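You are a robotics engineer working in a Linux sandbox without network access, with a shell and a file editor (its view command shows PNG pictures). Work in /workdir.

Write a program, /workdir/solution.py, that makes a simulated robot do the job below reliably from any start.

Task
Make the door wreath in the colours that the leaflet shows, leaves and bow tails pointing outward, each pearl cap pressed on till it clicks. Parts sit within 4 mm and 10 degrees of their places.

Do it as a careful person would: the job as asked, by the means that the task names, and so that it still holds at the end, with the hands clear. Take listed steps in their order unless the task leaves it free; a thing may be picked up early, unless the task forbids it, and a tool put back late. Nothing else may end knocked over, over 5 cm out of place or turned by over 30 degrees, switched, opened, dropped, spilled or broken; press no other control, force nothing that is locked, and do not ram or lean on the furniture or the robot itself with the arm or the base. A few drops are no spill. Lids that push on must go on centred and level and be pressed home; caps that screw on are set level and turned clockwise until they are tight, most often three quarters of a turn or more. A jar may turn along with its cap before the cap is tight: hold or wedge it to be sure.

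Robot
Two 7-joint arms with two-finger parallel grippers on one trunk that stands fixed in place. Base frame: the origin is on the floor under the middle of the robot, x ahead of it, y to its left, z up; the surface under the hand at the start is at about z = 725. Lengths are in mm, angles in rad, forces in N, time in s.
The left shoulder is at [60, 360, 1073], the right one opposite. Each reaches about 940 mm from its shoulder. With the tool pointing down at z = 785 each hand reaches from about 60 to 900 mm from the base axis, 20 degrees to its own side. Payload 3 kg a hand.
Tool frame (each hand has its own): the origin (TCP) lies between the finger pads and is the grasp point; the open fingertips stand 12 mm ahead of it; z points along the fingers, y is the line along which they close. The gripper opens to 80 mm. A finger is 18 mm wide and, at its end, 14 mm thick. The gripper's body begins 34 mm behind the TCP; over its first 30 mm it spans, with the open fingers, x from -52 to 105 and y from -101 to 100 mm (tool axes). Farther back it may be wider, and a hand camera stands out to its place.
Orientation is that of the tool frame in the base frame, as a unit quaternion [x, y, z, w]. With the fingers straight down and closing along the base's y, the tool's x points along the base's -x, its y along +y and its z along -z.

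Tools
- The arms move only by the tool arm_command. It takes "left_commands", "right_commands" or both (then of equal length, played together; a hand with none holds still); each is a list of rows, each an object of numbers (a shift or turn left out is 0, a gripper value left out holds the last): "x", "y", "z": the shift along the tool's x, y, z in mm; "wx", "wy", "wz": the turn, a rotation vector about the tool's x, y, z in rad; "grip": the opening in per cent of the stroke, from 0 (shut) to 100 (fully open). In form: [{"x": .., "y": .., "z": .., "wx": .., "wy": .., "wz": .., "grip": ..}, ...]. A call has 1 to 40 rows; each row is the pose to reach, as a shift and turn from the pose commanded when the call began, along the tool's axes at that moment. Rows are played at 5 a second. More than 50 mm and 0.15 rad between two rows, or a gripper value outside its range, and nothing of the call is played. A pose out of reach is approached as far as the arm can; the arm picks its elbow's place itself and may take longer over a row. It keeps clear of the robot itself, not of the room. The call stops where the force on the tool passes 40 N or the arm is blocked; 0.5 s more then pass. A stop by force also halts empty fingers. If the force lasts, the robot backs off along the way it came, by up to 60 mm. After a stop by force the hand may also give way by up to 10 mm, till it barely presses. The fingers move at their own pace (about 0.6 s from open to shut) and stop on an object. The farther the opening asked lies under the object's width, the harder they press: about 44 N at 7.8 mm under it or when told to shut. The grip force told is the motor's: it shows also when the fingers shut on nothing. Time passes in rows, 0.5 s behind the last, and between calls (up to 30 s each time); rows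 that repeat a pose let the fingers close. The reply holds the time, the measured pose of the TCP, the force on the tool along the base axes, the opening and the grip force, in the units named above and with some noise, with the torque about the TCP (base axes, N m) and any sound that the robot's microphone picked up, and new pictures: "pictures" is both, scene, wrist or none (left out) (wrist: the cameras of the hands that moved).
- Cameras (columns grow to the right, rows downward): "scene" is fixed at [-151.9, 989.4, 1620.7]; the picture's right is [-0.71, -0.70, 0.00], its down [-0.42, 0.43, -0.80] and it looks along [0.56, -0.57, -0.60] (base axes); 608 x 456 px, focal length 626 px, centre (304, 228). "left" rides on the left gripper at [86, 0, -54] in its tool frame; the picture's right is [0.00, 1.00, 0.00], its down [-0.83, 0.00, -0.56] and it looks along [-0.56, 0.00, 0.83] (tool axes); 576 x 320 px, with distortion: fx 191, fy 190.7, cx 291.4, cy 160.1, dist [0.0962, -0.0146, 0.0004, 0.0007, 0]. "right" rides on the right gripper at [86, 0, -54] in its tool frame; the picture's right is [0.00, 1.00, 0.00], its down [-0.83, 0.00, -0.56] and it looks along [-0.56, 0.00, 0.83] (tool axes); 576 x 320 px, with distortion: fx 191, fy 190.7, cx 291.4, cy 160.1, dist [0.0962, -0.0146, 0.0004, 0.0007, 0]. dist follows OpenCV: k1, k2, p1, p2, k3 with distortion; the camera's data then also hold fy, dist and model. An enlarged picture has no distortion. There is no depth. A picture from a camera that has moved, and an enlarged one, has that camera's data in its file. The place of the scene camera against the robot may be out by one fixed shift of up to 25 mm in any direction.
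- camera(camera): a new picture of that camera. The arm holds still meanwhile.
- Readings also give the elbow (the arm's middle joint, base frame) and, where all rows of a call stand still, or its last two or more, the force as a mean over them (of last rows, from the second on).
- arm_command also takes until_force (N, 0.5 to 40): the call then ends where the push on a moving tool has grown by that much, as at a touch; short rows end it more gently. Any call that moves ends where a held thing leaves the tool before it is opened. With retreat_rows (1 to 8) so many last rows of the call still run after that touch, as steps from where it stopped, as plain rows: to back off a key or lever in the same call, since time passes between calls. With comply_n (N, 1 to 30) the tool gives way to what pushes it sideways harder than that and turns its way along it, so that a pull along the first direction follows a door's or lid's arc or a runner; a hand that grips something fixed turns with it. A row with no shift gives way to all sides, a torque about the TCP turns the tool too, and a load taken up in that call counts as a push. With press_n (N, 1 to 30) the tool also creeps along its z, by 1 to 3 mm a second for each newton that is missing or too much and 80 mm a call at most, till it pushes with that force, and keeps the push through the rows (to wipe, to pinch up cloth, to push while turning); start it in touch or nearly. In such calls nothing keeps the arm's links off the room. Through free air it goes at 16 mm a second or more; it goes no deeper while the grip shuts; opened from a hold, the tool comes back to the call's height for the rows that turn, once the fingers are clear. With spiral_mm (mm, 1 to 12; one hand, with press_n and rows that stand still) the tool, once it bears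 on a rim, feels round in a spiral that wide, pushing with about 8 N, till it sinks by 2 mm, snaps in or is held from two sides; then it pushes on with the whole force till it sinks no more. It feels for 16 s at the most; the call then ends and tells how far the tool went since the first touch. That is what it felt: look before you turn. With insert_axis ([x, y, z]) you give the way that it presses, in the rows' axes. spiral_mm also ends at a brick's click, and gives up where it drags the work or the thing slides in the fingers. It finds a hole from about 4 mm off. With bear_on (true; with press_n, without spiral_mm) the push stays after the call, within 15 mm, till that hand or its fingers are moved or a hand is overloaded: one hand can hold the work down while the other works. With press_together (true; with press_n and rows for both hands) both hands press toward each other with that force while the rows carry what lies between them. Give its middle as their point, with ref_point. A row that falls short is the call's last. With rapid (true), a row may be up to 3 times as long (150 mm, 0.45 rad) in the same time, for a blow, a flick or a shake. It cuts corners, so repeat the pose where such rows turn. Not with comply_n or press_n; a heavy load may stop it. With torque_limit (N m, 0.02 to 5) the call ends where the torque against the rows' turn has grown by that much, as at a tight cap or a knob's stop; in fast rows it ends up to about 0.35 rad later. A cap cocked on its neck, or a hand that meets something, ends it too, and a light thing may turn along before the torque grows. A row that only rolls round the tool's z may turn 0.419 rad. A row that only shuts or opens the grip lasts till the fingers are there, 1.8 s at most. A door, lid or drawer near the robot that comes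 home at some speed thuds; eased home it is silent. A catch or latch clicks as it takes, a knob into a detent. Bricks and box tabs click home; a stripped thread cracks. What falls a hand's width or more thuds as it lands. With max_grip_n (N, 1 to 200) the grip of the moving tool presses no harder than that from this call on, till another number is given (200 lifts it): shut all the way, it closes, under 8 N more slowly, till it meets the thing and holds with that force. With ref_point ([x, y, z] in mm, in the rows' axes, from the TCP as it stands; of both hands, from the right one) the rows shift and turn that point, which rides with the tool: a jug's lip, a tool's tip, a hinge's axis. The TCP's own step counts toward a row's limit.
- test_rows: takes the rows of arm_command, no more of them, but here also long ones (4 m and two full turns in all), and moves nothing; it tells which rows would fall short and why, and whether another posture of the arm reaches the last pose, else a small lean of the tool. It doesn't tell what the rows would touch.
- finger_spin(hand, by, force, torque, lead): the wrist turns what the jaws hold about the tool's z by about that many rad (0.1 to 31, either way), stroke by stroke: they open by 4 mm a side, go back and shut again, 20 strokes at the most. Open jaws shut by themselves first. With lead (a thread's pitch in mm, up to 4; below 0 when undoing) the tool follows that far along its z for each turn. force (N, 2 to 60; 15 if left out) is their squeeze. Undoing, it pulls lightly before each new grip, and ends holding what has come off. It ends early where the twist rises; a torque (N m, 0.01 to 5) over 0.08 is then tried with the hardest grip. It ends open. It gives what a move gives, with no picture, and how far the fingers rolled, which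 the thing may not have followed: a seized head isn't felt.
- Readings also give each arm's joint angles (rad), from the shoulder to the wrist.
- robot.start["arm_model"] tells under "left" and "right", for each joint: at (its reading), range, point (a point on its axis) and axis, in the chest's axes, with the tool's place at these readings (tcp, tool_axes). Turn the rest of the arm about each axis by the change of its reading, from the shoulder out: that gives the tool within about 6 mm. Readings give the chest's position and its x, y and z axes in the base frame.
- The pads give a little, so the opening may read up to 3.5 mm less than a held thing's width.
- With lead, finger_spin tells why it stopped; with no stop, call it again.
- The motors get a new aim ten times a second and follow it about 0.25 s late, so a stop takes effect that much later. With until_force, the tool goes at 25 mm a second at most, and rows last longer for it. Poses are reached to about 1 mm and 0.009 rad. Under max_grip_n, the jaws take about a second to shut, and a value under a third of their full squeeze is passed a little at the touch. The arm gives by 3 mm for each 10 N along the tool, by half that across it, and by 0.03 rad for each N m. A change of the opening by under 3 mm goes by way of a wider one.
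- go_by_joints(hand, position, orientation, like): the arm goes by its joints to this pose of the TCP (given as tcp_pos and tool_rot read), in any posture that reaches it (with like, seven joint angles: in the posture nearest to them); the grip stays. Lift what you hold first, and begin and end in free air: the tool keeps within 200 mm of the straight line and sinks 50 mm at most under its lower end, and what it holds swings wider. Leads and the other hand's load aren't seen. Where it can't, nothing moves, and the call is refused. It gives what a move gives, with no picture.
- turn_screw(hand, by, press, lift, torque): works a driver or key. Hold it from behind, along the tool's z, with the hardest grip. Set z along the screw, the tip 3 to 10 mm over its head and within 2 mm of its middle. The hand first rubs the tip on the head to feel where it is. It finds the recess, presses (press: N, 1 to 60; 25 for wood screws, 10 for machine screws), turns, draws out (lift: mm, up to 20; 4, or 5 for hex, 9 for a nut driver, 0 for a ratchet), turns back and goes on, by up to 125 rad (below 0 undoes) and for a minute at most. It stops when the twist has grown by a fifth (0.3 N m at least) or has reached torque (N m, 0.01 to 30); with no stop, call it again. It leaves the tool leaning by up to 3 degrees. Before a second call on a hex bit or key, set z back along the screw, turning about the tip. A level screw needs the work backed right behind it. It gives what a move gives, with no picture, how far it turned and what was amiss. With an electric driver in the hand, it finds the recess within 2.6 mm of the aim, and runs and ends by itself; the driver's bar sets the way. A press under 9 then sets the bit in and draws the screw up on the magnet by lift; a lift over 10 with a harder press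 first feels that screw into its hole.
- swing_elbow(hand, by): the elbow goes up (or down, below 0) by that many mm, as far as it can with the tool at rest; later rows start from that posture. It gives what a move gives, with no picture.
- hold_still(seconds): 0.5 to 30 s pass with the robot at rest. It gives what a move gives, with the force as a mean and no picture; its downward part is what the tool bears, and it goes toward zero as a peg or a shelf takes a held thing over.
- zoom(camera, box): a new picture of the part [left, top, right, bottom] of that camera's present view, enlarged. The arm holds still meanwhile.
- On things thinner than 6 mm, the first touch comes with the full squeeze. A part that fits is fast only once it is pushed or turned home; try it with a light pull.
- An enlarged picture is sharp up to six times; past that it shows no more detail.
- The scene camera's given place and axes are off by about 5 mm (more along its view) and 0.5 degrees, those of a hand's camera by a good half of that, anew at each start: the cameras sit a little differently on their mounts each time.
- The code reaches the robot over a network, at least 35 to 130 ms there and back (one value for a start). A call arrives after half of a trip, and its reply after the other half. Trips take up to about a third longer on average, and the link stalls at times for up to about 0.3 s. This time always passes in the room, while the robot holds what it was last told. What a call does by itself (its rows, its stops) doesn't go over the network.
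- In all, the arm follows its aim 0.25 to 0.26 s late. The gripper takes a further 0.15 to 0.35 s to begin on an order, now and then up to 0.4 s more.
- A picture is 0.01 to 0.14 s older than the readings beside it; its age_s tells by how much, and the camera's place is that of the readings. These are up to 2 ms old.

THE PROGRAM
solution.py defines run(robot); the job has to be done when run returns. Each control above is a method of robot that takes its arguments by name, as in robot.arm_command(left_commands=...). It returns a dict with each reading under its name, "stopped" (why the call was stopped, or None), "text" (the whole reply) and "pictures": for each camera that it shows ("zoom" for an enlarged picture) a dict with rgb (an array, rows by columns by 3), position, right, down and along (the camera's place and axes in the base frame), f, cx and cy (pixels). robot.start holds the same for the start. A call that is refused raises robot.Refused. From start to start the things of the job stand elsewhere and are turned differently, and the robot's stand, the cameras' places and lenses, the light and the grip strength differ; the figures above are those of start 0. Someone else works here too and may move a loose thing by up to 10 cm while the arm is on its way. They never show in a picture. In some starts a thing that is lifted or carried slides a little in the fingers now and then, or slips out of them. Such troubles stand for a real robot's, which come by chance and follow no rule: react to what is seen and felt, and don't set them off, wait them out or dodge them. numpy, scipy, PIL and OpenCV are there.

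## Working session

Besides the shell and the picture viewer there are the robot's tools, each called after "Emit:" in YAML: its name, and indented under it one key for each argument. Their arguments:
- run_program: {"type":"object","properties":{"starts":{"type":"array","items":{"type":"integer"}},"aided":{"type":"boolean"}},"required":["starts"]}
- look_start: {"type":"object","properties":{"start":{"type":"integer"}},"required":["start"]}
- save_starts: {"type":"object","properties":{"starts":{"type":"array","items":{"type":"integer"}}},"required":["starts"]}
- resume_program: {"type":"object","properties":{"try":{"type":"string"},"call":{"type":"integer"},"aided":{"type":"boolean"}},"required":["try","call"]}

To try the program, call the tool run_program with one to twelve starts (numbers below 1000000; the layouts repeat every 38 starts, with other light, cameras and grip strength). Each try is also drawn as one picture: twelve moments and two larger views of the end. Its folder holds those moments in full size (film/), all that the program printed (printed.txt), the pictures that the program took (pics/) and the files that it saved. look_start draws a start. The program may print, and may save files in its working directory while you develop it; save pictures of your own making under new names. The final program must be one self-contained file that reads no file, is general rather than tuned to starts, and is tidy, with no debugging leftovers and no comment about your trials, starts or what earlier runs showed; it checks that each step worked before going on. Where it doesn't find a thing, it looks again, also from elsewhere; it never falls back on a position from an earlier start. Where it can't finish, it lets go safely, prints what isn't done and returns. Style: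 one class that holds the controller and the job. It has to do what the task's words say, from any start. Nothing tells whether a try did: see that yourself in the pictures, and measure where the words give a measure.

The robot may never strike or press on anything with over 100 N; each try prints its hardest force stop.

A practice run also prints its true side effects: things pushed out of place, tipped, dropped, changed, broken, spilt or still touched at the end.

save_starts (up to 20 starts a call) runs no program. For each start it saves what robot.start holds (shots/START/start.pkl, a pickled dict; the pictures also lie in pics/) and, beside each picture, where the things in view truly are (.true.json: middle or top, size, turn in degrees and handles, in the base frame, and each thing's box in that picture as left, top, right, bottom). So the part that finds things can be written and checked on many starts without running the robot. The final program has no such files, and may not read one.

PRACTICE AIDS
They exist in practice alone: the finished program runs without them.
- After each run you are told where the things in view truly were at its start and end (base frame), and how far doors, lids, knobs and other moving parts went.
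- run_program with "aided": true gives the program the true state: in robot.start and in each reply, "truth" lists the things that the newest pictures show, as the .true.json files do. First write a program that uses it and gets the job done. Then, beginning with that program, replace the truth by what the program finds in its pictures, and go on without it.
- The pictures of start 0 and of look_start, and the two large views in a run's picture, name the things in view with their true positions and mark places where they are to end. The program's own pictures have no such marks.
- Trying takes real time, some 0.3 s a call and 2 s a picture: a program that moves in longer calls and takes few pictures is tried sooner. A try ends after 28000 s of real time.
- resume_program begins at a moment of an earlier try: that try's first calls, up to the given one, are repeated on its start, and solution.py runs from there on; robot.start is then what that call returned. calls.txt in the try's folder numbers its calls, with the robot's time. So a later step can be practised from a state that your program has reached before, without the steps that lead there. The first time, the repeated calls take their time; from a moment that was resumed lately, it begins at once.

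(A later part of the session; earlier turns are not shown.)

```bash
cd /workdir; sed -n 36,70p dev/src/b_motion.py; echo ------; cat dev/src/c_vision.py
```

```text
    def opening(self, hand):
        return self.readings[hand + "_grip_width"]

    def shoulder(self, hand):
        return np.add(self.robot.start["chest position"], self.robot.start["arm_model"][hand]["point"][0])

    def bearing(self, hand, point):
        """The direction, seen from above, in which a point lies from a shoulder."""
        outward = point - self.shoulder(hand)
        return np.degrees(np.arctan2(outward[1], outward[0]))

    def arm_frames(self, hand, joints):
        """The tool poses, joint axes and joint points for a stack of joint angles."""
        model = self.robot.start["arm_model"][hand]
        rotation = np.tile(np.eye(3), (len(joints), 1, 1))
        origin = np.tile(np.array(self.robot.start["chest position"], float), (len(joints), 1))
        axes, points = [], []
        for axis, point, angle in zip(model["axis"], model["point"], (joints - model["at"]).T):
            axis = axis / np.linalg.norm(axis)
            cross, angle = np.cross(np.eye(3), axis), angle[:, None, None]
            axes.append(rotation @ axis)
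            points.append(rotation @ point + origin)
            rotation = rotation @ (np.eye(3) + np.sin(angle) * cross + (1 - np.cos(angle)) * (cross @ cross))
            origin = points[-1] - rotation @ point
        poses = np.tile(np.eye(4), (len(joints), 1, 1))
        poses[:, :3, :3] = rotation @ np.transpose(model["tool_axes"])
        poses[:, :3, 3] = rotation @ model["tcp"] + origin
        return poses, np.stack(axes, 1), np.stack(points, 1)

    def solve_arm(self, hand, poses, seed=None):
        """Joint angles for a stack of tool poses, and the strain of each posture (infinite if out of reach)."""
        if not len(poses):
            return np.zeros((0, 7)), np.zeros(0)
        low, high = np.transpose(self.robot.start["arm_model"][hand]["range"]) + [[0.08], [-0.08]]
        low[3] = 0.52
------
    # ---- finding outlines ----

    def score(self, view, colour):
        """How much each pixel looks like a colour; the step at the outline of such a thing is about 1."""
        if colour not in view.scores:
            rgb = cv2.GaussianBlur(view.rgb.astype(np.float32), (0, 0), 0.6) * self.white_balance[view.hand] + 3
            if colour not in HUES:
                view.scores[colour] = np.log(rgb.min(-1) + 10) / np.float32(0.45)
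            else:
                hue, saturation, _ = cv2.split(cv2.cvtColor(rgb.astype(np.float32), cv2.COLOR_RGB2HSV))
                low, high, least = HUES[colour]
                inside = (high - low) / 2 - np.abs((hue - (low + high) / 2 + 180) % 360 - 180)
                view.scores[colour] = np.clip(0.5 + np.minimum(inside / 4, (saturation - least) / 0.16), 0, 1)
        return view.scores[colour].astype(np.float32)

    @staticmethod
    def sample(image, pixels):
        flat = np.asarray(pixels, np.float32).reshape(-1, pixels.shape[-2], 2)
        values = cv2.remap(image, flat, None, cv2.INTER_LINEAR, borderMode=cv2.BORDER_REPLICATE)
        return values.reshape(pixels.shape[:-1] + image.shape[2:])

    def cover(self, view, held=()):
        """The pixels hidden by the fingers and by some bodies in the tool frame."""
        hidden = np.zeros(view.rgb.shape[:2], np.uint8)
        for piece in finger_pieces(view.opening) + [piece for piece, _ in held]:
            pixels = self.project(view, place(view.tool, piece))[0]
            cv2.fillConvexPoly(hidden, cv2.convexHull(np.clip(pixels, -2e4, 2e4).astype(np.int32)), 1)
        return cv2.dilate(hidden, np.ones((9, 9), np.uint8)) > 0

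    def outline(self, view, bodies, screens):
        """Points on the outline of coloured convex pieces that shows among some others: place, normal and colour."""
        hulls = []
        for index, (piece, colour) in enumerate([*bodies, *screens]):
            pixels, seen = self.project(view, piece)
            if seen[:, 2].min() > 15 and (pixels.max(0) > 0).all() and (pixels.min(0) < view.rgb.shape[1::-1]).all():
                order = cv2.convexHull(pixels.astype(np.float32), returnPoints=False)[:, 0]
                hulls.append((np.linalg.norm(seen.mean(0)), piece[order], pixels[order], LOOKS.index(colour) + 1, index))
        labels = np.zeros(view.rgb.shape[:2], np.uint8)
        rows = [np.zeros((0, 8))]
        for _, corners, pixels, label, index in sorted(hulls, key=lambda hull: -hull[0]):
            cv2.fillConvexPoly(labels, np.rint(pixels * 8).astype(np.int32), label, shift=3)
            if index >= len(bodies):
                continue
            corners = np.c_[corners, pixels]
            sides = np.roll(corners, -1, 0) - corners
            lengths = np.linalg.norm(sides[:, 3:], axis=1) + 1e-9
            along = np.arange(0, lengths.sum(), 4.0)
            side = np.searchsorted(np.cumsum(lengths), along)
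            share = 1 - (np.cumsum(lengths)[side] - along) / lengths[side]
            normals = sides[side][:, [4, 3]] * [1, -1] / lengths[side, None]
            rows.append(np.c_[corners[side] + share[:, None] * sides[side], normals, np.full(len(side), label)])
        rows = np.concatenate(rows)
        rows = rows[((rows[:, 3:5] > 5) & (rows[:, 3:5] < np.array(labels.shape[::-1]) - 6)).all(1)]
        inner, outer = (tuple(np.rint(rows[:, 3:5] + k * rows[:, 5:7]).astype(int).T[::-1]) for k in (-1.5, 2.5))
        rows = rows[(labels[inner] == rows[:, 7]) & (labels[outer] != rows[:, 7]) & ~view.hidden[outer]]
        return rows[:, :3], rows[:, 5:7], rows[:, 7].astype(int) - 1

    def edges(self, view, bodies, reach, screens=()):
        """Looks across a predicted outline for the real one: the gaps in mm, and the directions they lie in."""
        points, normals, labels = self.outline(view, bodies, screens)
        if not len(points):
            return Record(points=points, ways=points, gaps=np.zeros(0), found=np.zeros(0, bool))
        pixels, seen = self.project(view, points)
        ways = np.c_[normals, -(normals * seen[:, :2]).sum(1) / seen[:, 2]] * view.focus[0] / seen[:, 2:]
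        scale = np.linalg.norm(ways, axis=1)
        span = int(max(3, reach * np.median(scale)))
        window = int(np.clip(0.6 * np.median(scale), 2, 5))
        probes = pixels[:, None] + np.arange(-span - window, span + window + 1)[:, None] * normals[:, None]
        profiles = np.zeros(probes.shape[:2])
        for label in set(labels):
            profiles[labels == label] = self.sample(self.score(view, LOOKS[label]), probes[labels == label])
        kernel = np.linspace(1, 0.4, window)
        steps = ndimage.correlate1d(profiles, np.r_[kernel[::-1], 0, -kernel] / kernel.sum())[:, window:-window]
        steps = np.maximum(steps, -steps * np.take([REVERSAL.get(look, 0) for look in LOOKS], labels)[:, None])
        steps[self.sample(view.hidden.astype(np.float32), probes[:, window:-window]) > 0] = 0
        worth = np.tanh(steps) * (1 - 0.3 * np.abs(np.linspace(-1, 1, 2 * span + 1)))
        best = np.clip(worth.argmax(1), 1, 2 * span - 1)
        before, peak, after = (steps[np.arange(len(best)), best + k] for k in (-1, 0, 1))
        nudge = np.clip(0.5 * (after - before) / np.maximum(2 * peak - before - after, 1e-6), -1, 1)
        return Record(points=points, ways=ways / scale[:, None] @ self.camera_pose(view)[:3, :3].T,
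                      gaps=(best - span + nudge) / scale, found=peak > 0.25)

    @staticmethod
    def leverage(edges, pose):
        """How the gaps close per shift and turn about the axes of a pose."""
        ways = edges.ways @ pose[:3, :3]
        return np.c_[ways, np.cross(place(np.linalg.inv(pose), edges.points), ways)]

    @staticmethod
    def robust_step(rows, gaps, scale, spread, prior):
        """The step that closes most of the gaps, held to a prior step with some spread."""
        step = np.zeros(len(spread))
        for _ in range(4):
            weights = 1 / (1 + ((gaps - rows @ step) / scale) ** 2) / (3 * scale) ** 2
            step = np.linalg.solve(rows.T * weights @ rows + np.diag(spread ** -2.0),
                                   rows.T * weights @ gaps + prior / spread ** 2)
        return step

    def align(self, views, bodies, pose, spread, reach=5.0, screens=()):
        """Fits the pose of coloured pieces to pictures, with a spread for each axis of shift and turn.

        It also gives the share of the outline that matches, and how many more points match than don't.
        """
        start, spread = pose, np.r_[spread[:3], np.radians(spread[3:])] + 1e-4
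        for reach in np.r_[np.geomspace(reach, 1.5, 5), 1.5, 1.5]:
            edges = [self.edges(view, moved(pose, bodies), reach, screens) for view in views]
            rows = np.concatenate([self.leverage(e, pose)[e.found] for e in edges])
            gaps = np.concatenate([e.gaps[e.found] for e in edges])
            pose = pose @ twist(self.robust_step(rows, gaps, reach / 4, spread, offset(pose, start)))
        matches = [e.found & (np.abs(e.gaps) < 0.7) for e in edges]
        shares = [match.sum() / max(len(match), 25) for match in matches]
        return Record(pose=pose, share=(min(shares) + np.mean(shares)) / 2, support=(2 * np.hstack(matches) - 1).sum())

    @staticmethod
    def bodies(colour, pose=np.eye(4)):
        return moved(pose, [(piece, colour) for piece in FORMS[colour].pieces] + FORMS[colour].marks)

    def held_bodies(self):
        return self.bodies(self.held.part.colour, self.held.pose)

    def silhouette(self, view, colour, point):
        """The patch of a colour nearest to a point: the distance field round it and its reach in all directions."""
        patch = cv2.morphologyEx((self.score(view, colour) > 0.5).astype(np.uint8), cv2.MORPH_CLOSE, np.ones((5, 5)))
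        labels = ndimage.label(patch)[0]
        solid = np.argwhere(cv2.erode(patch, np.ones((9, 9))))
        if not len(solid):
            return None
        nearest = solid[np.linalg.norm(solid[:, ::-1] - self.project(view, point[None])[0], axis=1).argmin()]
        patch = ndimage.binary_fill_holes(labels == labels[tuple(nearest)])
        away = cv2.GaussianBlur(ndimage.distance_transform_edt(~(patch | view.hidden)).astype(np.float32), (0, 0), 1.5)
        pixels = np.argwhere(patch)[:, ::-1]
        ways = lathe((1, 0), sides=24)[:, :2]
        return Record(field=np.dstack([away, np.gradient(away, axis=1), np.gradient(away, axis=0)]), ways=ways,
                      reach=(pixels @ ways.T).max(0))

    def rough_poses(self, views, colour, point):
        """The few poses, out of all the ways a part can lie, in which it best fills its patches in the pictures."""
        form = FORMS[colour]
        corners, solid = form.corners - form.middle, form.solid
        poses = np.concatenate([shift(*point) @ turn("ZXY", np.arange(0, 360, 25), *lean) for lean in LEANS])
        patches = [self.silhouette(view, colour, point) for view in views]
        if None in patches:
            return []
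        for iteration in range(14):
            rows, gaps = [], []
            arms = corners @ poses[:, :3, :3].transpose(0, 2, 1)
            for view, patch in zip(views, patches):
                pixels, seen = self.project(view, arms + poses[:, None, :3, 3])
                values = self.sample(patch.field, pixels) * solid[:, None]
                reach = pixels @ patch.ways.T
                short = np.maximum(patch.reach - reach.max(1), 0)
                ways = np.concatenate([-values[..., 1:], patch.ways * (short[..., None] > 0)], 1)
                ways = ways @ self.camera_pose(view)[:3, :2].T
                levers = np.concatenate([arms, np.take_along_axis(arms, reach.argmax(1)[..., None], 1)], 1)
                rows.append(np.concatenate([ways, np.cross(levers, ways) / 20 * (iteration > 1)], 2))
                gaps.append(np.c_[values[..., 0], short] * seen[..., 2].mean(1, keepdims=True) / view.focus[0])
            rows, gaps = np.concatenate(rows, 1), np.concatenate(gaps, 1)
            weighted = rows.transpose(0, 2, 1) / (1 + (gaps[:, None] / 5) ** 2)
            step = np.linalg.solve(weighted @ rows + np.eye(6), weighted @ gaps[..., None])[..., 0]
            poses[:, :3, :3] = Rotation.from_rotvec(step[:, 3:] / 20).as_matrix() @ poses[:, :3, :3]
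            poses[:, :3, 3] += step[:, :3]
        lowest = place(poses, corners)[..., 2].min(1)
        misfit = np.log1p(gaps).mean(1) + 0.02 * np.maximum(np.abs(lowest - TABLE - 8) - 12, 0)
        best = []
        for pose in poses[np.argsort(misfit)[:80]] @ shift(*-form.middle):
            if len(best) < 4 and all(form.tree.query(place(np.linalg.inv(other) @ pose, form.corners))[0].max() > 4
                                     for other in best):
                best.append(pose)
        return best

    def fit_part(self, views, colour, point):
        """The best fit of a loose part near a point, or None."""
        if colour == "white":
            return self.fit_pearl(views, point)
        fits = [self.align(views, self.bodies(colour), pose, [20, 20, 20, 30, 30, 30], 5, self.screens(point))
                for pose in self.rough_poses(views, colour, point)]
        return max(fits, key=lambda fit: fit.share, default=None)

    def fit_pearl(self, views, point):
        """The best fit of a pearl cap near a point, or None; one that has rolled over shows its flat face and hole."""
        centred = shift(*-FORMS["white"].middle)
        bodies = self.bodies("white", centred)
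        fits = [self.align(views, bodies, shift(*(point + step)), [20, 20, 20, 0, 0, 0], 9)
                for step in lathe((0, 0), (9, 0), sides=4)[3:]]
        upright = max(fits, key=lambda fit: fit.share)
        fits = [self.align(views, bodies, upright.pose @ turn("ZX", yaw, lean), [3, 3, 3, 20, 20, 0], 3)
                for lean, step in ((25, 120), (80, 40), (115, 40), (150, 72), (180, 360)) for yaw in range(0, 360, step)]
        fit = max(fits, key=lambda fit: fit.support)
        if fit.support < upright.support + 25:
            fit = upright
        fit.pose = fit.pose @ turn("z", np.degrees(np.arctan2(fit.pose[2, 1], fit.pose[2, 0]))) @ centred
        inside = self.project(views[0], place(fit.pose, FORMS["white"].points))[0]
        tints = [self.sample(self.score(views[0], colour), inside) for colour in KINDS if colour != "white"]
        return fit if np.max(tints, 0).mean() < 0.3 else None

    def screens(self, point):
        """What there is of the wreath round a point."""
        bodies = moved(self.ring, sum(self.wreath_bodies(), []))
        return [body for body in bodies if np.linalg.norm(body[0].mean(0) - point) < 110]

    def calibrate(self, views):
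        """Fits the ring's pose and both cameras' places on their hands to pictures of the bare ring."""
        spread = np.r_[20, 20, 0.02, 1e-4, 1e-4, 0.1, np.tile([3, 3, 3, 0.01, 0.01, 0.01], 2)]
        start = self.ring
        for reach in (9, 7, 5, 4, 3, 2, 1.5, 1.5, 1.5):
            rows, gaps, shares = [], [], []
            for view in views:
                edges = self.edges(view, moved(self.ring, BARE_RING), reach)
                camera = -self.leverage(edges, self.camera_pose(view))
                rows.append(np.hstack([self.leverage(edges, self.ring)]
                                      + [camera * (hand == view.hand) for hand in HANDS])[edges.found])
                gaps.append(edges.gaps[edges.found])
                shares.append((np.abs(gaps[-1]) < 0.7).sum() / max(len(edges.gaps), 25))
            prior = np.r_[offset(self.ring, start), -np.concatenate([self.mount_errors[hand] for hand in HANDS])]
            step = self.robust_step(np.concatenate(rows), np.concatenate(gaps), reach / 4, spread, prior)
            self.ring = self.ring @ twist(step[:6])
            for hand, change in zip(HANDS, step[6:].reshape(2, 6)):
                self.mount_errors[hand] = self.mount_errors[hand] + change
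        return float(np.median(shares))

    # ---- the map of the table ----

    def balance_colours(self):
        """Takes the commonest tint in the overviews, the grey of the table, as each camera's white."""
        for hand in HANDS:
            pixels = [view.rgb[:200:2, 100:-100:2].reshape(-1, 3) for view in self.overviews if view.hand == hand]
            tints = np.log(np.concatenate(pixels) + 1.0)
            tints -= tints.mean(1, keepdims=True)
            grey = np.median(tints, 0)
            for radius in (0.16, 0.1, 0.06):
                apart = np.linalg.norm(tints - grey, axis=1)
                grey = np.median(tints[apart <= apart.min() + radius], 0)
            self.white_balance[hand] = np.exp(-grey).astype(np.float32)

    def draw_layers(self):
        """Maps of the table from above, each cell from the nearest picture: colours, spots and brightness slopes."""
        nearest = np.full(GROUND.shape[:2], np.inf)
        around = np.rint(lathe((18 / CELL, 0), sides=12)[:, :2]).astype(int)
        self.layers = {}
        for view in self.overviews:
            pixels, seen = self.project(view, GROUND + [0, 0, BOARD])
            layers = {colour: self.sample(self.score(view, colour), pixels) for colour in HUES}
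            light = self.sample(self.score(view, "white"), pixels)
            coloured = np.max([layers[colour] for colour in HUES], 0)
            disc = cv2.getStructuringElement(cv2.MORPH_ELLIPSE, (19, 19))
            layers["white"] = cv2.morphologyEx(light, cv2.MORPH_TOPHAT, disc) * (1 - coloured)
            layers["dark"] = cv2.morphologyEx(light, cv2.MORPH_BLACKHAT, disc[::2, ::2]) * layers["wood"]
            layers["spot"] = light - np.sort([np.roll(light, step, (0, 1)) for step in around], 0)[-3]
            layers["rise_x"], layers["rise_y"] = np.gradient(cv2.GaussianBlur(light, (0, 0), 1.0))
            shown = (seen[..., 2] > 0) & (np.abs(pixels[..., 0] - 288) < 280) & (np.abs(pixels[..., 1] - 105) < 100)
            shown &= self.sample(view.hidden.astype(np.float32), pixels) == 0
            distance = np.where(shown, np.linalg.norm(seen, axis=-1), np.inf)
            better = distance < nearest
            nearest[better] = distance[better]
            for name, layer in layers.items():
                self.layers.setdefault(name, np.zeros_like(layer))[better] = layer[better]
            view.scores.clear()

    def find_ring(self):
        """The ring's pose from the map: a wooden band round a hole, turned so that the sockets' colours match."""
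        radius = np.hypot(*np.mgrid[-62:63, -62:63]) * CELL
        band, hole = (radius > 82) & (radius < 118), radius < 74
        wood = np.max([self.layers[colour] for colour in HUES], 0)
        kernel = (band / band.sum() - hole / hole.sum()).astype(np.float32)
        match = cv2.filter2D(wood, -1, kernel, borderType=cv2.BORDER_CONSTANT)
        row, column = np.unravel_index(match.argmax(), match.shape)
        poses = shift(MAP_X[row], MAP_Y[column], TABLE) @ turn("z", np.arange(360))
        spots = self.cells(place(poses, np.array([fitting(step)[:3, 3] for step in (0,) + SOCKETS])))
        red, green = (cv2.GaussianBlur(self.layers[colour], (0, 0), 3)[spots] for colour in ("red", "green"))
        colours = 3 * red[:, 0] + green[:, 1:].sum(1)
        return poses[colours.argmax()] if match.max() > 0.5 and colours.max() > 1.5 else None

    def find_line(self, rise, length, centres, yaws):
        """The pose (x across, y along) of the straight line on which the brightness rises most."""
        rise = cv2.GaussianBlur(np.clip(rise, -0.25, 0.25), (0, 0), 1.0)
        line = grid([0], np.linspace(-length / 2, length / 2, 60), [0])
        fits = []
        for yaw in yaws:
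            strength = rise[self.cells(centres[:, None] + place(turn("z", yaw), line))].mean(1)
            fits.append((strength.max(), shift(*centres[strength.argmax()]) @ turn("z", yaw)))
        strength, pose = max(fits, key=lambda fit: fit[0])
        return pose if strength > 0.06 else None

    def find_backdrop(self):
        """Finds the foot of the leaflet and the wall at the table's right end."""
        self.leaflet = self.find_line(self.layers["rise_x"], LEAFLET.width,
                                      grid(np.arange(700, 1020, 2), np.arange(-150, 300, 6), [TABLE]), range(-16, 17))
        self.wall = self.find_line(-self.layers["rise_y"], 400, grid([500], np.arange(-740, -420, 2), [TABLE]),
                                   range(-105, -74))
        if self.leaflet is not None:
            self.fit_leaflet()

    def fit_leaflet(self):
        """Refines the leaflet's pose by the outline of its lower part."""
        views = [view for view in self.overviews if view.tool[0, 3] > 500]
        lean = turn("y", LEAFLET.lean)
        sheet = [(place(lean, block(0.2, LEAFLET.width, 0, 120)), "white")]
        rest = [(place(self.leaflet @ lean, block(0.2, LEAFLET.width + 30, 100, 160)), "white")]
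        self.leaflet = self.align(views, sheet, self.leaflet, [8, 8, 0, 0, 0, 2], 12, rest).pose

    def loose_parts(self, colour):
        """The things of a colour that lie on the map away from the wreath and the leaflet."""
        layer = self.layers[colour]
        if colour == "white":
            mask, least, most, height = layer > 0.8, 100, 800, 19
        else:
            mask, least, most, height = cv2.morphologyEx(layer, cv2.MORPH_CLOSE, np.ones((3, 3))) > 0.5, 260, 9000, 32
        labels, _ = ndimage.label(mask & self.open_ground(colour))
        parts = []
        for index, box in enumerate(ndimage.find_objects(labels), 1):
            patch = labels[box] == index
            if least <= patch.sum() * CELL ** 2 <= most and max(patch.shape) * CELL < 160:
                cloud = GROUND[box][patch]
                likeness = np.clip(len(cloud) * CELL ** 2 / (1200 if KINDS[colour] == "blossom" else 400), 0.6, 1)
                if colour == "white":
                    narrow, wide = np.linalg.eigvalsh(np.cov(cloud[:, :2].T))
                    likeness = np.percentile(self.layers["spot"][box][patch], 75)
                    likeness *= (narrow / wide) ** 0.3 * min(len(cloud) * CELL ** 2 / 200, 1)
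                reach = min(np.linalg.norm((cloud.mean(0) - self.shoulder(hand))[:2]) for hand in HANDS)
                if likeness > 0.5 and reach < 940:
                    top = cloud + [0, 0, height + self.boards[box][patch].max() - TABLE]
                    parts.append(loose_part(colour, cloud.mean(0) + [0, 0, 12], top, likeness))
        return parts

    def open_ground(self, colour):
        """The cells in which a patch of this colour is neither part of the wreath nor a picture on the leaflet."""
        own = np.zeros(GROUND.shape[:2], np.uint8)
        for piece, piece_colour in sum(self.wreath_bodies(), [(HANGER, "red"), (HANGER, "white")]):
            if piece_colour == colour:
                corners = np.transpose(self.cells(place(self.ring, piece))[::-1]).astype(np.int32)
                cv2.fillConvexPoly(own, cv2.convexHull(corners), 1)
        own = ndimage.binary_dilation(own, iterations=6)
        return ~own & (self.backdrop_heights(0) < TABLE + 1)

    def wreath_bodies(self):
        """The fittings that show, and the parts that sit on the wreath, in the ring's frame."""
        done = [spot for spot in self.places if spot.pose is not None]
        covered = [(KINDS[spot.colour], spot.step) for spot in done if spot.step in PEGS]
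        fittings = [holder(kind, step) for kind in STEPS for step in STEPS[kind] if (kind, step) not in covered]
        return fittings, [body for spot in done for body in self.bodies(spot.colour, spot.pose)]

    def backdrop_heights(self, margin):
        """The height map of the leaflet and the walls; where they haven't been found, of where they could be."""
        heights = np.full(GROUND.shape[:2], TABLE)
        if self.leaflet is None:
            heights[GROUND[..., 0] > 820] = 2000
        else:
            behind, aside, _ = place(np.linalg.inv(self.leaflet), GROUND).transpose(2, 0, 1)
            slope = np.clip((behind + margin) / np.tan(np.radians(LEAFLET.lean)), 0, LEAFLET.length)
            heights += slope * (np.abs(aside) < LEAFLET.width / 2 + 2 + margin)
            heights[behind > LEAFLET.depth] = 2000
        heights[place(np.linalg.inv(self.wall_pose()), GROUND)[..., 0] > -margin] = 2000
        return heights

    def board_heights(self):
        """The height map of the wooden boards and the sockets on them."""
        wood = (self.layers["wood"] > 0.5) & (self.layers["yellow"] < 0.3)
        wood &= np.linalg.norm(GROUND - self.ring[:3, 3], axis=-1) > 126
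        wood = cv2.morphologyEx(wood.astype(np.uint8), cv2.MORPH_OPEN, np.ones((7, 7)))
        boards = np.zeros(wood.shape, np.uint8)
        for contour in cv2.findContours(wood, cv2.RETR_EXTERNAL, cv2.CHAIN_APPROX_SIMPLE)[0]:
            if cv2.contourArea(contour) * CELL ** 2 > 15000:
                cv2.fillConvexPoly(boards, np.rint(cv2.boxPoints(cv2.minAreaRect(contour))).astype(np.int32), 1)
        parts = np.max([self.layers[colour] for colour in KINDS if colour != "white"], 0)
        holes = (cv2.blur(self.layers["dark"], (3, 3)) > 0.8) & (cv2.blur(parts, (7, 7)) < 0.15)
        holes &= ndimage.binary_erosion(boards, iterations=8) & (ndimage.maximum_filter(self.layers["white"], 13) < 1.3)
        return TABLE + BOARD * boards + 10.0 * ndimage.binary_dilation(holes, np.ones((3, 3)), iterations=3)

    def blossom_order(self, view):
        """The blossoms' colours from the bow to the hanger in the leaflet's picture of the finished wreath, or None."""
        aside, up = np.meshgrid(np.arange(35.0, 175.0, 0.5), np.arange(14.0, 98.0, 0.5))
        panel = place(self.leaflet @ turn("y", LEAFLET.lean), np.dstack([0 * up, aside, up]))
        rgb = self.sample(view.rgb, self.project(view, panel)[0]).astype(np.float32)
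        hue, saturation, value = cv2.split(cv2.cvtColor(rgb / np.median(rgb, (0, 1)), cv2.COLOR_RGB2HSV))
        levels = {}
        for colour in ("pink", "yellow", "purple"):
            apart = (hue - np.mean(HUES[colour][:2]) + 180) % 360 - 180
            likeness = (saturation * value * np.exp(-(apart / 20) ** 2)).ravel()
            best = np.argsort(likeness)[-120:]
            if np.median(likeness[best]) < 0.06:
                return None
            levels[colour] = np.median(up.ravel()[best])
        order = sorted(levels, key=levels.get)
        return order if np.diff([levels[colour] for colour in order]).min() > 8 else None
```

```bash
cd /workdir; cat dev/src/d_plan.py
```

```text
    # ---- planning ----

    def seated_clouds(self):
        return [place(self.ring @ spot.pose, FORMS[spot.colour].points) for spot in self.places if spot.pose is not None]

    def map_heights(self, without=None, boards_up_to=np.inf):
        """The height map of everything on the table but for one loose part."""
        heights = np.maximum(self.surroundings, np.minimum(self.boards, boards_up_to))
        heights[np.abs(np.linalg.norm(GROUND - self.ring[:3, 3], axis=-1) - 100) < 21] = TABLE + 14
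        clouds = [place(self.ring, FITTINGS)] + [part.cloud for part in self.loose if part is not without]
        cloud = np.concatenate(clouds + self.seated_clouds())
        np.maximum.at(heights, self.cells(cloud), cloud[:, 2])
        return ndimage.maximum_filter(heights, 3)

    def update_heights(self):
        """Renews the map by which the arms travel; it leaves room for a part that isn't known."""
        self.heights = np.maximum(self.map_heights(), TABLE + 25)

    def working_room(self, tools, widths, heights):
        """The clearance of the gripper as it comes in along its z and shuts, or opens and leaves."""
        room = self.clearance(tools, widths, heights)
        for back in (0, 10, 25):
            room = np.minimum(room, self.clearance(tools @ shift(z=-back), widths + PLAY, heights))
        return room

    def postures(self, hand, tools, costs, most=700):
        """Of some tool poses, the cheapest that a hand reaches: their indices, joint angles and costs with strain."""
        wrists = np.linalg.norm(tools[:, :3, 3] - WRIST * tools[:, :3, 2] - self.shoulder(hand), axis=1)
        index = np.flatnonzero(wrists < 825)
        index = index[np.argsort(costs[index] + np.maximum(wrists[index] - 740, 0) / 40)[:most]]
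        joints, strain = self.solve_arm(hand, tools[index])
        reached = np.isfinite(strain)
        return index[reached], joints[reached], (costs[index] + strain)[reached]

    def setbacks_of(self, part):
        """The failed attempts at a part of this colour at this spot."""
        return [setback for setback in self.setbacks
                if setback.colour == part.colour and np.linalg.norm((setback.point - part.point)[:2]) < 20]

    def reach_for(self, tools):
        """The hand, tool pose and joint angles by which shut fingers best get to one of some poses."""
        tools = tools[self.clearance(tools @ shift(z=-10), 0, self.map_heights()) > 0]
        ways = [(cost, hand, tools[index], joints) for hand in HANDS
                for index, joints, cost in zip(*self.postures(hand, tools, tilt(tools) / 20))]
        if not ways:
            raise RuntimeError("no hand gets there")
        return min(ways, key=lambda way: way[0])[1:]

    def plan_picks(self, part, hand, options, heights):
        """The grasps by which a hand can take a part from where it lies.

        The boards are mapped only roughly, so a grasp that seems to touch them is merely a worse one.
        """
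        index = np.flatnonzero((part.pose @ options.poses)[:, 2, 2] < -0.45)
        tools = part.pose @ options.poses[index]
        clear = self.working_room(tools, options.widths[index], self.map_heights(part, part.cloud[:, 2].min())) > 0
        index, tools = index[clear], tools[clear]
        room = self.working_room(tools, options.widths[index], heights)
        costs = options.costs[index] + (tilt(tools) / 45) ** 2 + np.exp(-room.clip(0) / 1.5) + np.sqrt(-room.clip(max=0)) * 2
        for failed in (setback.tool for setback in self.setbacks_of(part)):
            costs += 4 * np.abs(tools[:, :3, 1] @ failed[:3, 1]) ** 8 * (tools[:, :3, 2] @ failed[:3, 2]).clip(0) ** 8
        chosen, joints, costs = self.postures(hand, tools, costs)
        joints, strain = self.solve_arm(hand, tools[chosen] @ shift(z=-STANDOFF), joints)
        reached = np.isfinite(strain)
        index = index[chosen[reached]]
        return Record(hand=hand, grasps=options.poses[index], widths=options.widths[index],
                      joints=joints[reached], costs=costs[reached])

    def rough_grasps(self, part, hand, spin):
        """Grasps that only serve to fetch a part: from the arm's side, across whatever comes between the pads.

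        With a spin about the tool's z, one finger is lower than the other.
        """
        swerve, lean, flip, back, lift = grid(range(-60, 61, 10), (10, 22, 30, 37, 45), (0, 180),
                                              range(-15, min(int(part.form.radius), 30), 5), (2, 6, 11)).T
        lift += np.sin(np.radians(lean)) * (9 + 16 * np.sin(np.radians(abs(spin))))
        heading = self.bearing(hand, part.point) + swerve
        tools = shift(*part.point[:2], part.cloud[:, 2].min()) @ turn("z", heading) @ shift(-back, 0, lift)
        tools = tools @ turn("y", -lean) @ DOWN @ turn("z", flip + spin) @ shift(z=-12)
        pinches = [self.pinch(chunk, part.cloud) for chunk in np.array_split(tools, 20)]
        contacts, counts = (np.concatenate(values) for values in zip(*pinches))
        middles, spans = contacts.mean(1), contacts[:, 1] - contacts[:, 0]
        skew = np.hypot(spans[:, 0], spans[:, 2]) / np.maximum(spans[:, 1], 1)
        at_edge = np.maximum(np.abs(contacts[..., [0, 2]] - [0, 3]) - 6, 0).sum((1, 2))
        costs = 2 + 8 * skew ** 2 + at_edge / 3 + np.abs(back) / 20
        good = (counts > 40) & (spans[:, 1] > 8) & (spans[:, 1] < 64) & (skew < 0.5) & (at_edge < 9)
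        good &= contacts[..., 2].max(1) < 9.5
        poses = np.linalg.inv(part.pose) @ tools[good] @ shift(y=middles[good, 1])
        return Record(poses=poses, widths=spans[good, 1] + 2, costs=costs[good])

    @staticmethod
    def pinch(tools, cloud):
        """Where the two pads would meet a cloud of points, in the tool frame, and how many points lie between them."""
        seen = place(np.linalg.inv(tools), cloud)
        between = (np.abs(seen[..., 0]) < 9.5) & (seen[..., 2] < 12)
        weights = np.stack([np.exp(side * seen[..., 1]) * between + 1e-40 for side in (-1, 1)], 1)
        return weights / weights.sum(2, keepdims=True) @ seen, between.sum(1)

    @staticmethod
    def levelled_grasps(part):
        """Those of a part's own grasps that would close at a slant, set level; they serve to roll it over."""
        options = part.form.grasps
        closing = (part.pose @ options.poses)[:, :3, 1]
        heading, slant = np.degrees([np.arctan2(closing[:, 1], closing[:, 0]), np.arcsin(closing[:, 2].clip(-1, 1))])
        pivots = shift(*(part.pose @ shift(z=options.height))[:3, 3]) @ turn("z", heading)
        tools = pivots @ turn("y", slant) @ np.linalg.inv(pivots) @ part.pose @ options.poses
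        kept = (np.abs(slant) > 5) & (np.abs(slant) < 28)
        return Record(poses=np.linalg.inv(part.pose) @ tools[kept], widths=options.widths[kept] + 2,
                      costs=options.costs[kept] / 2 + 1)

    def best_plan(self, picks, index, targets, costs, heights, slack):
        """The cheapest of some pairs of a pick and a pose to take the part to, or None."""
        tools = targets @ picks.grasps[index]
        kept = np.argsort(costs)[:4000]
        room = self.working_room(tools[kept], picks.widths[index[kept]], heights) + slack
        kept, room = kept[room > 0], room[room > 0]
        chosen, joints, costs = self.postures(picks.hand, tools[kept], costs[kept] + np.exp(-room / 1.5))
        if not len(chosen):
            return None
        costs += 0.05 * np.abs(joints - picks.joints[index[kept[chosen]]]).max(1)
        best = kept[chosen[costs.argmin()]]
        return Record(hand=picks.hand, grasp=picks.grasps[index[best]], width=picks.widths[index[best]],
                      pick_joints=picks.joints[index[best]], joints=joints[costs.argmin()], target=targets[best],
                      cost=costs.min(), place=None)

    def plan_seating(self, part, picks, places, heights):
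        """The best way to take a part straight to one of some places on the wreath, or None."""
        turns = turn("z", np.arange(part.form.sides) * 360 / part.form.sides)
        seats = np.concatenate([self.ring @ spot.seat @ turns for spot in places])
        index, seat = grid(np.flatnonzero(tilt(picks.grasps) < 31), range(len(seats))).T.astype(int)
        costs = picks.costs[index] + (tilt(picks.grasps[index]) / 20) ** 2
        plan = self.best_plan(picks, index, seats[seat], costs, heights, 1.2)
        if plan is not None:
            plan.place = min(places, key=lambda spot: np.linalg.norm((self.ring @ spot.seat - plan.target)[:3, 3]))
        return plan

    def free_spots(self, heights):
        """A few places on the bare table with room round them, handy for both arms."""
        room = ndimage.distance_transform_edt((heights < TABLE + 1) & self.tabletop) * CELL
        reach = np.max([np.linalg.norm((GROUND - self.shoulder(hand))[..., :2], axis=-1) for hand in HANDS], 0)
        costs = np.maximum(np.abs(reach - 570) - 20, 0) / 100 + np.maximum(75 - room, 0) / 12
        costs += np.maximum(450 - GROUND[..., 0], 0) / 60
        spots = []
        for _ in range(3):
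            spots.append(GROUND[np.unravel_index(costs.argmin(), costs.shape)])
            costs[np.linalg.norm(GROUND - spots[-1], axis=-1) < 50] = np.inf
        return np.array(spots)

    def plan_relay(self, part, picks, heights):
        """The best way to put a part down on a free spot, as nearly the right way up as it will rest, or None.

        Letting it go in a pose that it won't keep is a last resort.
        """
        index, lean, base = grid(range(len(picks.costs)), range(-130, 131, 5), (0, -1)).T.astype(int)
        rests = np.r_[part.form.rests, [shift(*-part.pose[:3, 3]) @ part.pose]]
        tools = rests[base] @ picks.grasps[index] @ turn("y", lean)
        index, tools = index[tools[:, 2, 2] < -0.35], tools[tools[:, 2, 2] < -0.35]
        lying = tools @ np.linalg.inv(picks.grasps)[index]
        apart, amiss = (np.degrees(np.arccos(np.clip(poses[:, 2, :3] @ rests[:, 2, :3].T, -1, 1)))
                        for poses in (lying, rests))
        worth = np.maximum(amiss[0] - 25, 0) / 6
        worth += (worth > worth[-1] - 3) * 3 * part.moves + (np.arange(len(rests)) == len(rests) - 1)
        costs = np.minimum((worth + (apart / 4) ** 2).min(1), 8 + apart[:, 0] / 6)
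        costs += picks.costs[index] + (tilt(tools) / 45) ** 2
        kept = np.argsort(costs)[:4000]
        index, tools, lying, costs = index[kept], tools[kept], lying[kept], costs[kept]
        lowest = place(lying, part.form.corners)[..., 2].min(1)
        gap = np.maximum(1 + lowest - self.clearance(tools, 40, np.zeros(heights.shape)), 0)
        lying = shift(z=TABLE + gap - lowest) @ lying
        costs += gap / 3 + (place(lying, part.form.middle[None])[:, 0, 2] - TABLE) / 4
        kept = np.flatnonzero(gap < 6)
        kept = kept[np.argsort(costs[kept])[:30]]
        if not len(kept):
            return None
        spots = self.free_spots(heights)
        option, spot, yaw = grid(kept, range(len(spots)), range(0, 360, 30)).T.astype(int)
        targets = turn("z", yaw) @ lying[option]
        targets = shift(*(spots[spot] - place(targets, part.form.middle[None])[:, 0])[:, :2].T) @ targets
        return self.best_plan(picks, index[option], targets, costs[option] + 0.2 * spot, heights, 0.0)

    def plan(self, part, places):
        """How to move a part: straight to the wreath if that can be done, else to a better spot."""
        heights = self.map_heights(part)
        picks = [self.plan_picks(part, hand, part.form.grasps, heights) for hand in HANDS]
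        plans = [self.plan_seating(part, options, places, heights) for options in picks if places and len(options.costs)]
        if not any(plan and plan.cost < 5 + 3 * part.moves for plan in plans):
            picks += [self.plan_picks(part, hand, self.levelled_grasps(part), heights) for hand in HANDS]
            for spins in ([0], [-20, 20], [-40, 40]):
                picks += [self.plan_picks(part, hand, self.rough_grasps(part, hand, spin), heights)
                          for hand in HANDS for spin in spins]
                plans += [self.plan_relay(part, options, heights) for options in picks if len(options.costs)]
                picks = []
                if any(plans):
                    break
        return min(filter(None, plans), key=lambda plan: plan.cost, default=None)
```

```bash
cd /workdir; sed -n 1,240p dev/src/e_job.py
```

```text
    # ---- taking stock ----

    def survey(self):
        """Takes pictures of the whole table, each time from slightly different places, and maps them."""
        aside = (0, 55, 25)[self.surveys % 3]
        self.surveys += 1
        self.overviews = []
        for hand, lanes in (("left", (560, 330, 100)), ("right", (-100, -310))):
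            for lane, y in enumerate(lanes):
                for x in (380, 570, 755)[::(-1) ** lane]:
                    self.travel(hand, shift(x, y + aside, 950) @ DOWN)
                    self.overviews.append(self.wide_view(hand))
        self.balance_colours()
        self.draw_layers()
        if self.leaflet is None or self.wall is None:
            self.find_backdrop()
        ring = self.find_ring()
        if ring is None or self.leaflet is None:
            raise RuntimeError("the ring or the leaflet wasn't found")
        if not self.ring_measured or np.abs(offset(self.ring, ring) / [8, 8, 8, 1, 1, 0.1]).max() > 1:
            self.ring, self.ring_measured = ring, False
        self.take_stock()
        self.map_is_fresh = True

    def take_stock(self):
        """Lists the loose parts on the map and works out where the hands may go."""
        self.boards = self.board_heights()
        self.loose = []
        for colour in KINDS:
            found = self.loose_parts(colour)
            if colour == "white":
                found += [self.part_at(spot) for spot in self.free_places(colour)]
                found.sort(key=lambda part: 0.4 * len(self.setbacks_of(part)) - min(part.likeness, 1.3))
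                found = found[:len(PEGS) - sum(spot.filled for spot in self.places if spot.colour == colour)]
            self.loose += found
        sure = [part.point for part in self.loose if part.likeness >= 1]
        self.widen_tabletop(np.vstack([place(self.ring, lathe((120, 0))), *sure]))

    def widen_tabletop(self, things):
        """Takes the ground between the things of the job as free table; the hands keep higher the farther they stray."""
        corners = np.r_[np.argwhere(self.tabletop), np.transpose(self.cells(things))][:, ::-1].astype(np.int32)
        self.tabletop = cv2.fillConvexPoly(self.tabletop.astype(np.uint8), cv2.convexHull(corners), 1) > 0
        unknown = np.clip(ndimage.distance_transform_edt(~self.tabletop) * CELL - 110, 0, 110)
        self.surroundings = np.maximum(self.backdrop_heights(5), TABLE + unknown)
        self.update_heights()

    def part_at(self, spot):
        """A part that may be lying at a place on the wreath, where the map wouldn't show it."""
        point = place(self.ring @ spot.seat, FORMS[spot.colour].middle[None])
        return loose_part(spot.colour, point[0], point, 0.3)

    def calibrate_cameras(self):
        """Finds the exact places of the hand cameras from pictures of the bare ring."""
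        views = []
        for hand in sorted(HANDS, key=self.parked.get):
            taken = []
            centre = self.ring[:3, 3] + [0, 0, 20]
            for distance in (200, 300, 200, 300):
                taken.append(self.look(hand, centre, 115, [distance - 20, distance + 20], taken))
            fittings = [(self.ring @ fitting(step))[:3, 3] + [0, 0, 20] for step in SOCKETS]
            for point in sorted(fittings, key=lambda point: np.linalg.norm(point - self.shoulder(hand)))[:3]:
                taken.append(self.look(hand, point, 65, (125, 145), taken[4:]))
            views += taken
        if self.calibrate(views) < 0.5:
            raise RuntimeError("the ring doesn't look as expected")
        self.calibrated = self.ring_measured = True
        self.draw_layers()
        self.fit_leaflet()
        self.take_stock()

    def measure_ring(self):
        """Fits the ring's pose to new pictures."""
        centre = self.ring[:3, 3] + [0, 0, 20]
        views = [self.look("left", centre, 125, (220, 300))]
        views.append(self.look("left", centre, 125, (220, 300), views))
        self.follow_ring(views, 9)
        self.ring_measured = True

    def follow_ring(self, views, reach=4):
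        """Corrects the ring's pose by its sockets and pegs in some pictures, or else by all that is on it."""
        fittings, seated = self.wreath_bodies()
        spread = [5, 5, 0, 0, 0, 2]
        fit = self.align(views, fittings, self.ring, spread, reach, moved(self.ring, seated))
        if fit.share < 0.5:
            fit = max(fit, self.align(views, fittings + seated, self.ring, spread, 10), key=lambda fit: fit.share)
        if fit.share < 0.4:
            self.map_is_fresh = self.ring_measured = False
            self.heights = np.maximum(self.heights, TABLE + 50)
            raise RuntimeError("the ring isn't where it was")
        self.ring = fit.pose

    def read_leaflet(self):
        """Lists the places to fill, in the leaflet's order and colours."""
        sheet = self.leaflet @ turn("y", LEAFLET.lean)
        views, order = [], None
        while order is None:
            if len(views) == 3:
                raise RuntimeError("the leaflet's colours can't be made out")
            views.append(self.look("left", place(sheet, np.array([[0, 105, 55]]))[0], 60, (240, 320), views, sheet[:3, 0]))
            order = self.blossom_order(views[-1])
        wanted = [("green", step) for step in SOCKETS] + [(order[abs(step) // 2 - 1], step) for step in PEGS]
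        wanted += [("white", step) for step in PEGS] + [("red", 0)]
        self.places = [Record(colour=colour, step=step, seat=fitting(step) @ shift(z=FORMS[colour].seat),
                              pose=None, filled=False, clicked=False) for colour, step in wanted]

    def handiest(self, point):
        """The hand for which a point is neither too far nor too near."""
        spans = {hand: np.linalg.norm((point - self.shoulder(hand))[:2]) for hand in HANDS}
        return min(HANDS, key=lambda hand: max(spans[hand], 1700 - 3 * spans[hand]) + 100 * self.parked[hand])

    def locate(self, part):
        """Measures a loose part's pose from two sides; tells whether it is there."""
        hand = self.handiest(part.point)
        views = [self.look(hand, part.point, part.form.radius + 16, (160, 220))]
        for _ in range(2):
            views.append(self.look(hand, part.point, part.form.radius + 16, (160, 220), views))
            for other in views[:-1]:
                fit = self.fit_part([other, views[-1]], part.colour, part.point)
                if fit and fit.share > (0.7 if part.colour == "white" else 0.55):
                    if any(spot.filled and spot.colour == part.colour and self.sits_at(spot, fit.pose)
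                           for spot in self.places):
                        return False
                    self.set_pose(part, fit.pose)
                    self.widen_tabletop(part.point[None])
                    part.views = [other, views[-1]]
                    return True
        return False

    def set_pose(self, part, pose):
        part.pose, part.cloud = pose, place(pose, part.form.points)
        part.point = place(pose, part.form.middle[None])[0]
        self.update_heights()

    def resting_pose(self, spot):
        return self.ring @ spot.seat @ turn("x", -FORMS[spot.colour].droop)

    def sits_at(self, spot, pose):
        """Whether a pose is that of a part which sits well in its place; for a pearl cap, the click tells the rest."""
        error = np.linalg.inv(self.resting_pose(spot)) @ pose
        aside, high, lean = np.hypot(*error[:2, 3]), error[2, 3], np.degrees(np.arccos(min(error[2, 2], 1)))
        if spot.colour == "white":
            return aside < 5 and -3 < high < 8 and lean < 35
        pitch = 360 / FORMS[spot.colour].sides
        yaw = (np.degrees(np.arctan2(error[1, 0], error[0, 0])) + pitch / 2) % pitch - pitch / 2
        return aside < 3 and abs(high) < 2.8 and lean < 6 and abs(yaw) < 8

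    # ---- handling parts ----

    def pick(self, part, plan):
        """Takes a part and lifts it."""
        hand = plan.hand
        self.set_opening(hand, plan.width + PLAY)
        self.travel(hand, part.pose @ plan.grasp @ shift(z=-STANDOFF), plan.pick_joints)
        view = self.close_view(hand, part.point, part.form.radius + 10)
        bodies, screens = self.bodies(part.colour), self.screens(part.point)
        turning = 0 if part.colour == "white" else 3
        pose = self.align(part.views + [view], bodies, part.pose, [2, 2, 2] + [turning] * 3, 2.5, screens).pose
        part.pose = None
        if self.align([view], bodies, pose, [1, 1, 1, 1, 1, 1], 2, screens).share < 0.4:
            raise RuntimeError("it isn't where it was")
        tool = pose @ plan.grasp
        self.checked = False
        if self.slide(hand, tool, ease=2, until_force=5) > 3.2:
            self.withdraw(hand)
            raise RuntimeError("the fingers met something on the way in")
        miss = offset(self.tool(hand), tool)
        stopped = all(self.set_opening(hand, 0, max_grip_n=part.form.force) for _ in range(2))
        width = self.opening(hand)
        if stopped or width < max(0.4 * plan.width, 3) or (plan.place and abs(width + 0.8 - plan.width) > 4):
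            self.let_go(hand, plan.width + PLAY)
            raise RuntimeError(f"the grip is {width:.0f} mm wide")
        self.held = Record(hand=hand, part=part, pose=shift(miss[0], 0, miss[2]) @ np.linalg.inv(plan.grasp),
                           width=width, origin=tool, origin_joints=self.joints(hand))
        self.loose = [other for other in self.loose if other is not part]
        self.update_heights()
        self.lift(part.cloud)

    def lift(self, cloud):
        """Lifts the held part; one that reaches under the wreath's leaves or petals is drawn out first."""
        hand = self.held.hand
        outward = (cloud.mean(0) - self.ring[:3, 3]) * [1, 1, 0]
        beside = np.linalg.norm(outward) > 125
        if beside and any(cKDTree(cover[:, :2]).query(cloud[:, :2])[0].min() < 3 for cover in self.seated_clouds()):
            self.slide(hand, shift(*25 * outward / np.linalg.norm(outward)) @ self.aims[hand], until_force=5)
        self.slide(hand, shift(z=STANDOFF) @ self.aims[hand], step=8)

    def withdraw(self, hand):
        self.slide(hand, self.aims[hand] @ shift(z=-STANDOFF), step=8)

    def let_go(self, hand, opening):
        """Opens the fingers and draws them back."""
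        self.set_opening(hand, opening)
        self.withdraw(hand)

    def lay_down(self, play=PLAY - 2):
        """Leaves the held part loose where it is, opening the fingers by some play."""
        held, self.held = self.held, None
        self.loose.append(held.part)
        self.set_pose(held.part, self.tool(held.hand) @ held.pose)
        held.part.pose = None
        self.let_go(held.hand, held.width + play)

    def put_down(self, tool, joints, play=PLAY - 2):
        """Sets the held part on the table."""
        hand = self.held.hand
        self.travel(hand, shift(z=STANDOFF) @ tool, joints)
        if self.slide(hand, shift(z=7) @ tool, until_force=5) < 1:
            self.slide(hand, shift(z=-1) @ tool, step=1, until_force=3)
        self.lay_down(play)

    def measure_held(self):
        """Measures how the part sits in the fingers."""
        held, form = self.held, self.held.part.form
        view = self.close_view(held.hand, place(self.tool(held.hand) @ held.pose, form.middle[None])[0], form.radius + 8)
        view.hidden = self.cover(view)
        pearl = held.part.colour == "white"
        spread, screens = [3, 0.4, 3, *form.sway, 1], self.screens(view.tool[:3, 3])
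        fit = self.align([view], self.held_bodies(), view.tool, spread, 6, screens)
        if fit.share < 0.75:
            starts = [shift(x, 0, z) for x, z in ((4, -2), (-4, 2), (2, 4), (-2, -4))]
            starts += [] if pearl else [turn("y", pitch) for pitch in (-20, 20)]
            fits = [self.align([view], self.held_bodies(), view.tool @ start, spread, 4, screens) for start in starts]
            fit = max([fit] + fits, key=lambda fit: fit.share)
        if fit.share > (0.7 if pearl else 0.5):
            held.pose = np.linalg.inv(view.tool) @ fit.pose @ held.pose
        elif not pearl:
            raise RuntimeError("it can't be made out in the fingers")

    def insert(self, plan):
        """Takes the held part over its place, lines it up by sight, and lowers it by feel until it is home."""
        hand, form, spot = plan.hand, self.held.part.form, plan.place
        seat = np.linalg.inv(self.ring) @ plan.target
        self.travel(hand, shift(z=HOVER) @ plan.target @ plan.grasp, plan.joints)
        for _ in range(3):
            self.measure_held()
            self.follow_ring([self.close_view(hand, (self.ring @ seat)[:3, 3], 65)])
            home = self.ring @ seat @ np.linalg.inv(self.held.pose)
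            if self.clearance(home, plan.width, self.map_heights()) < -5:
                raise RuntimeError("it has slid too far in the fingers")
            self.snapped = False
```

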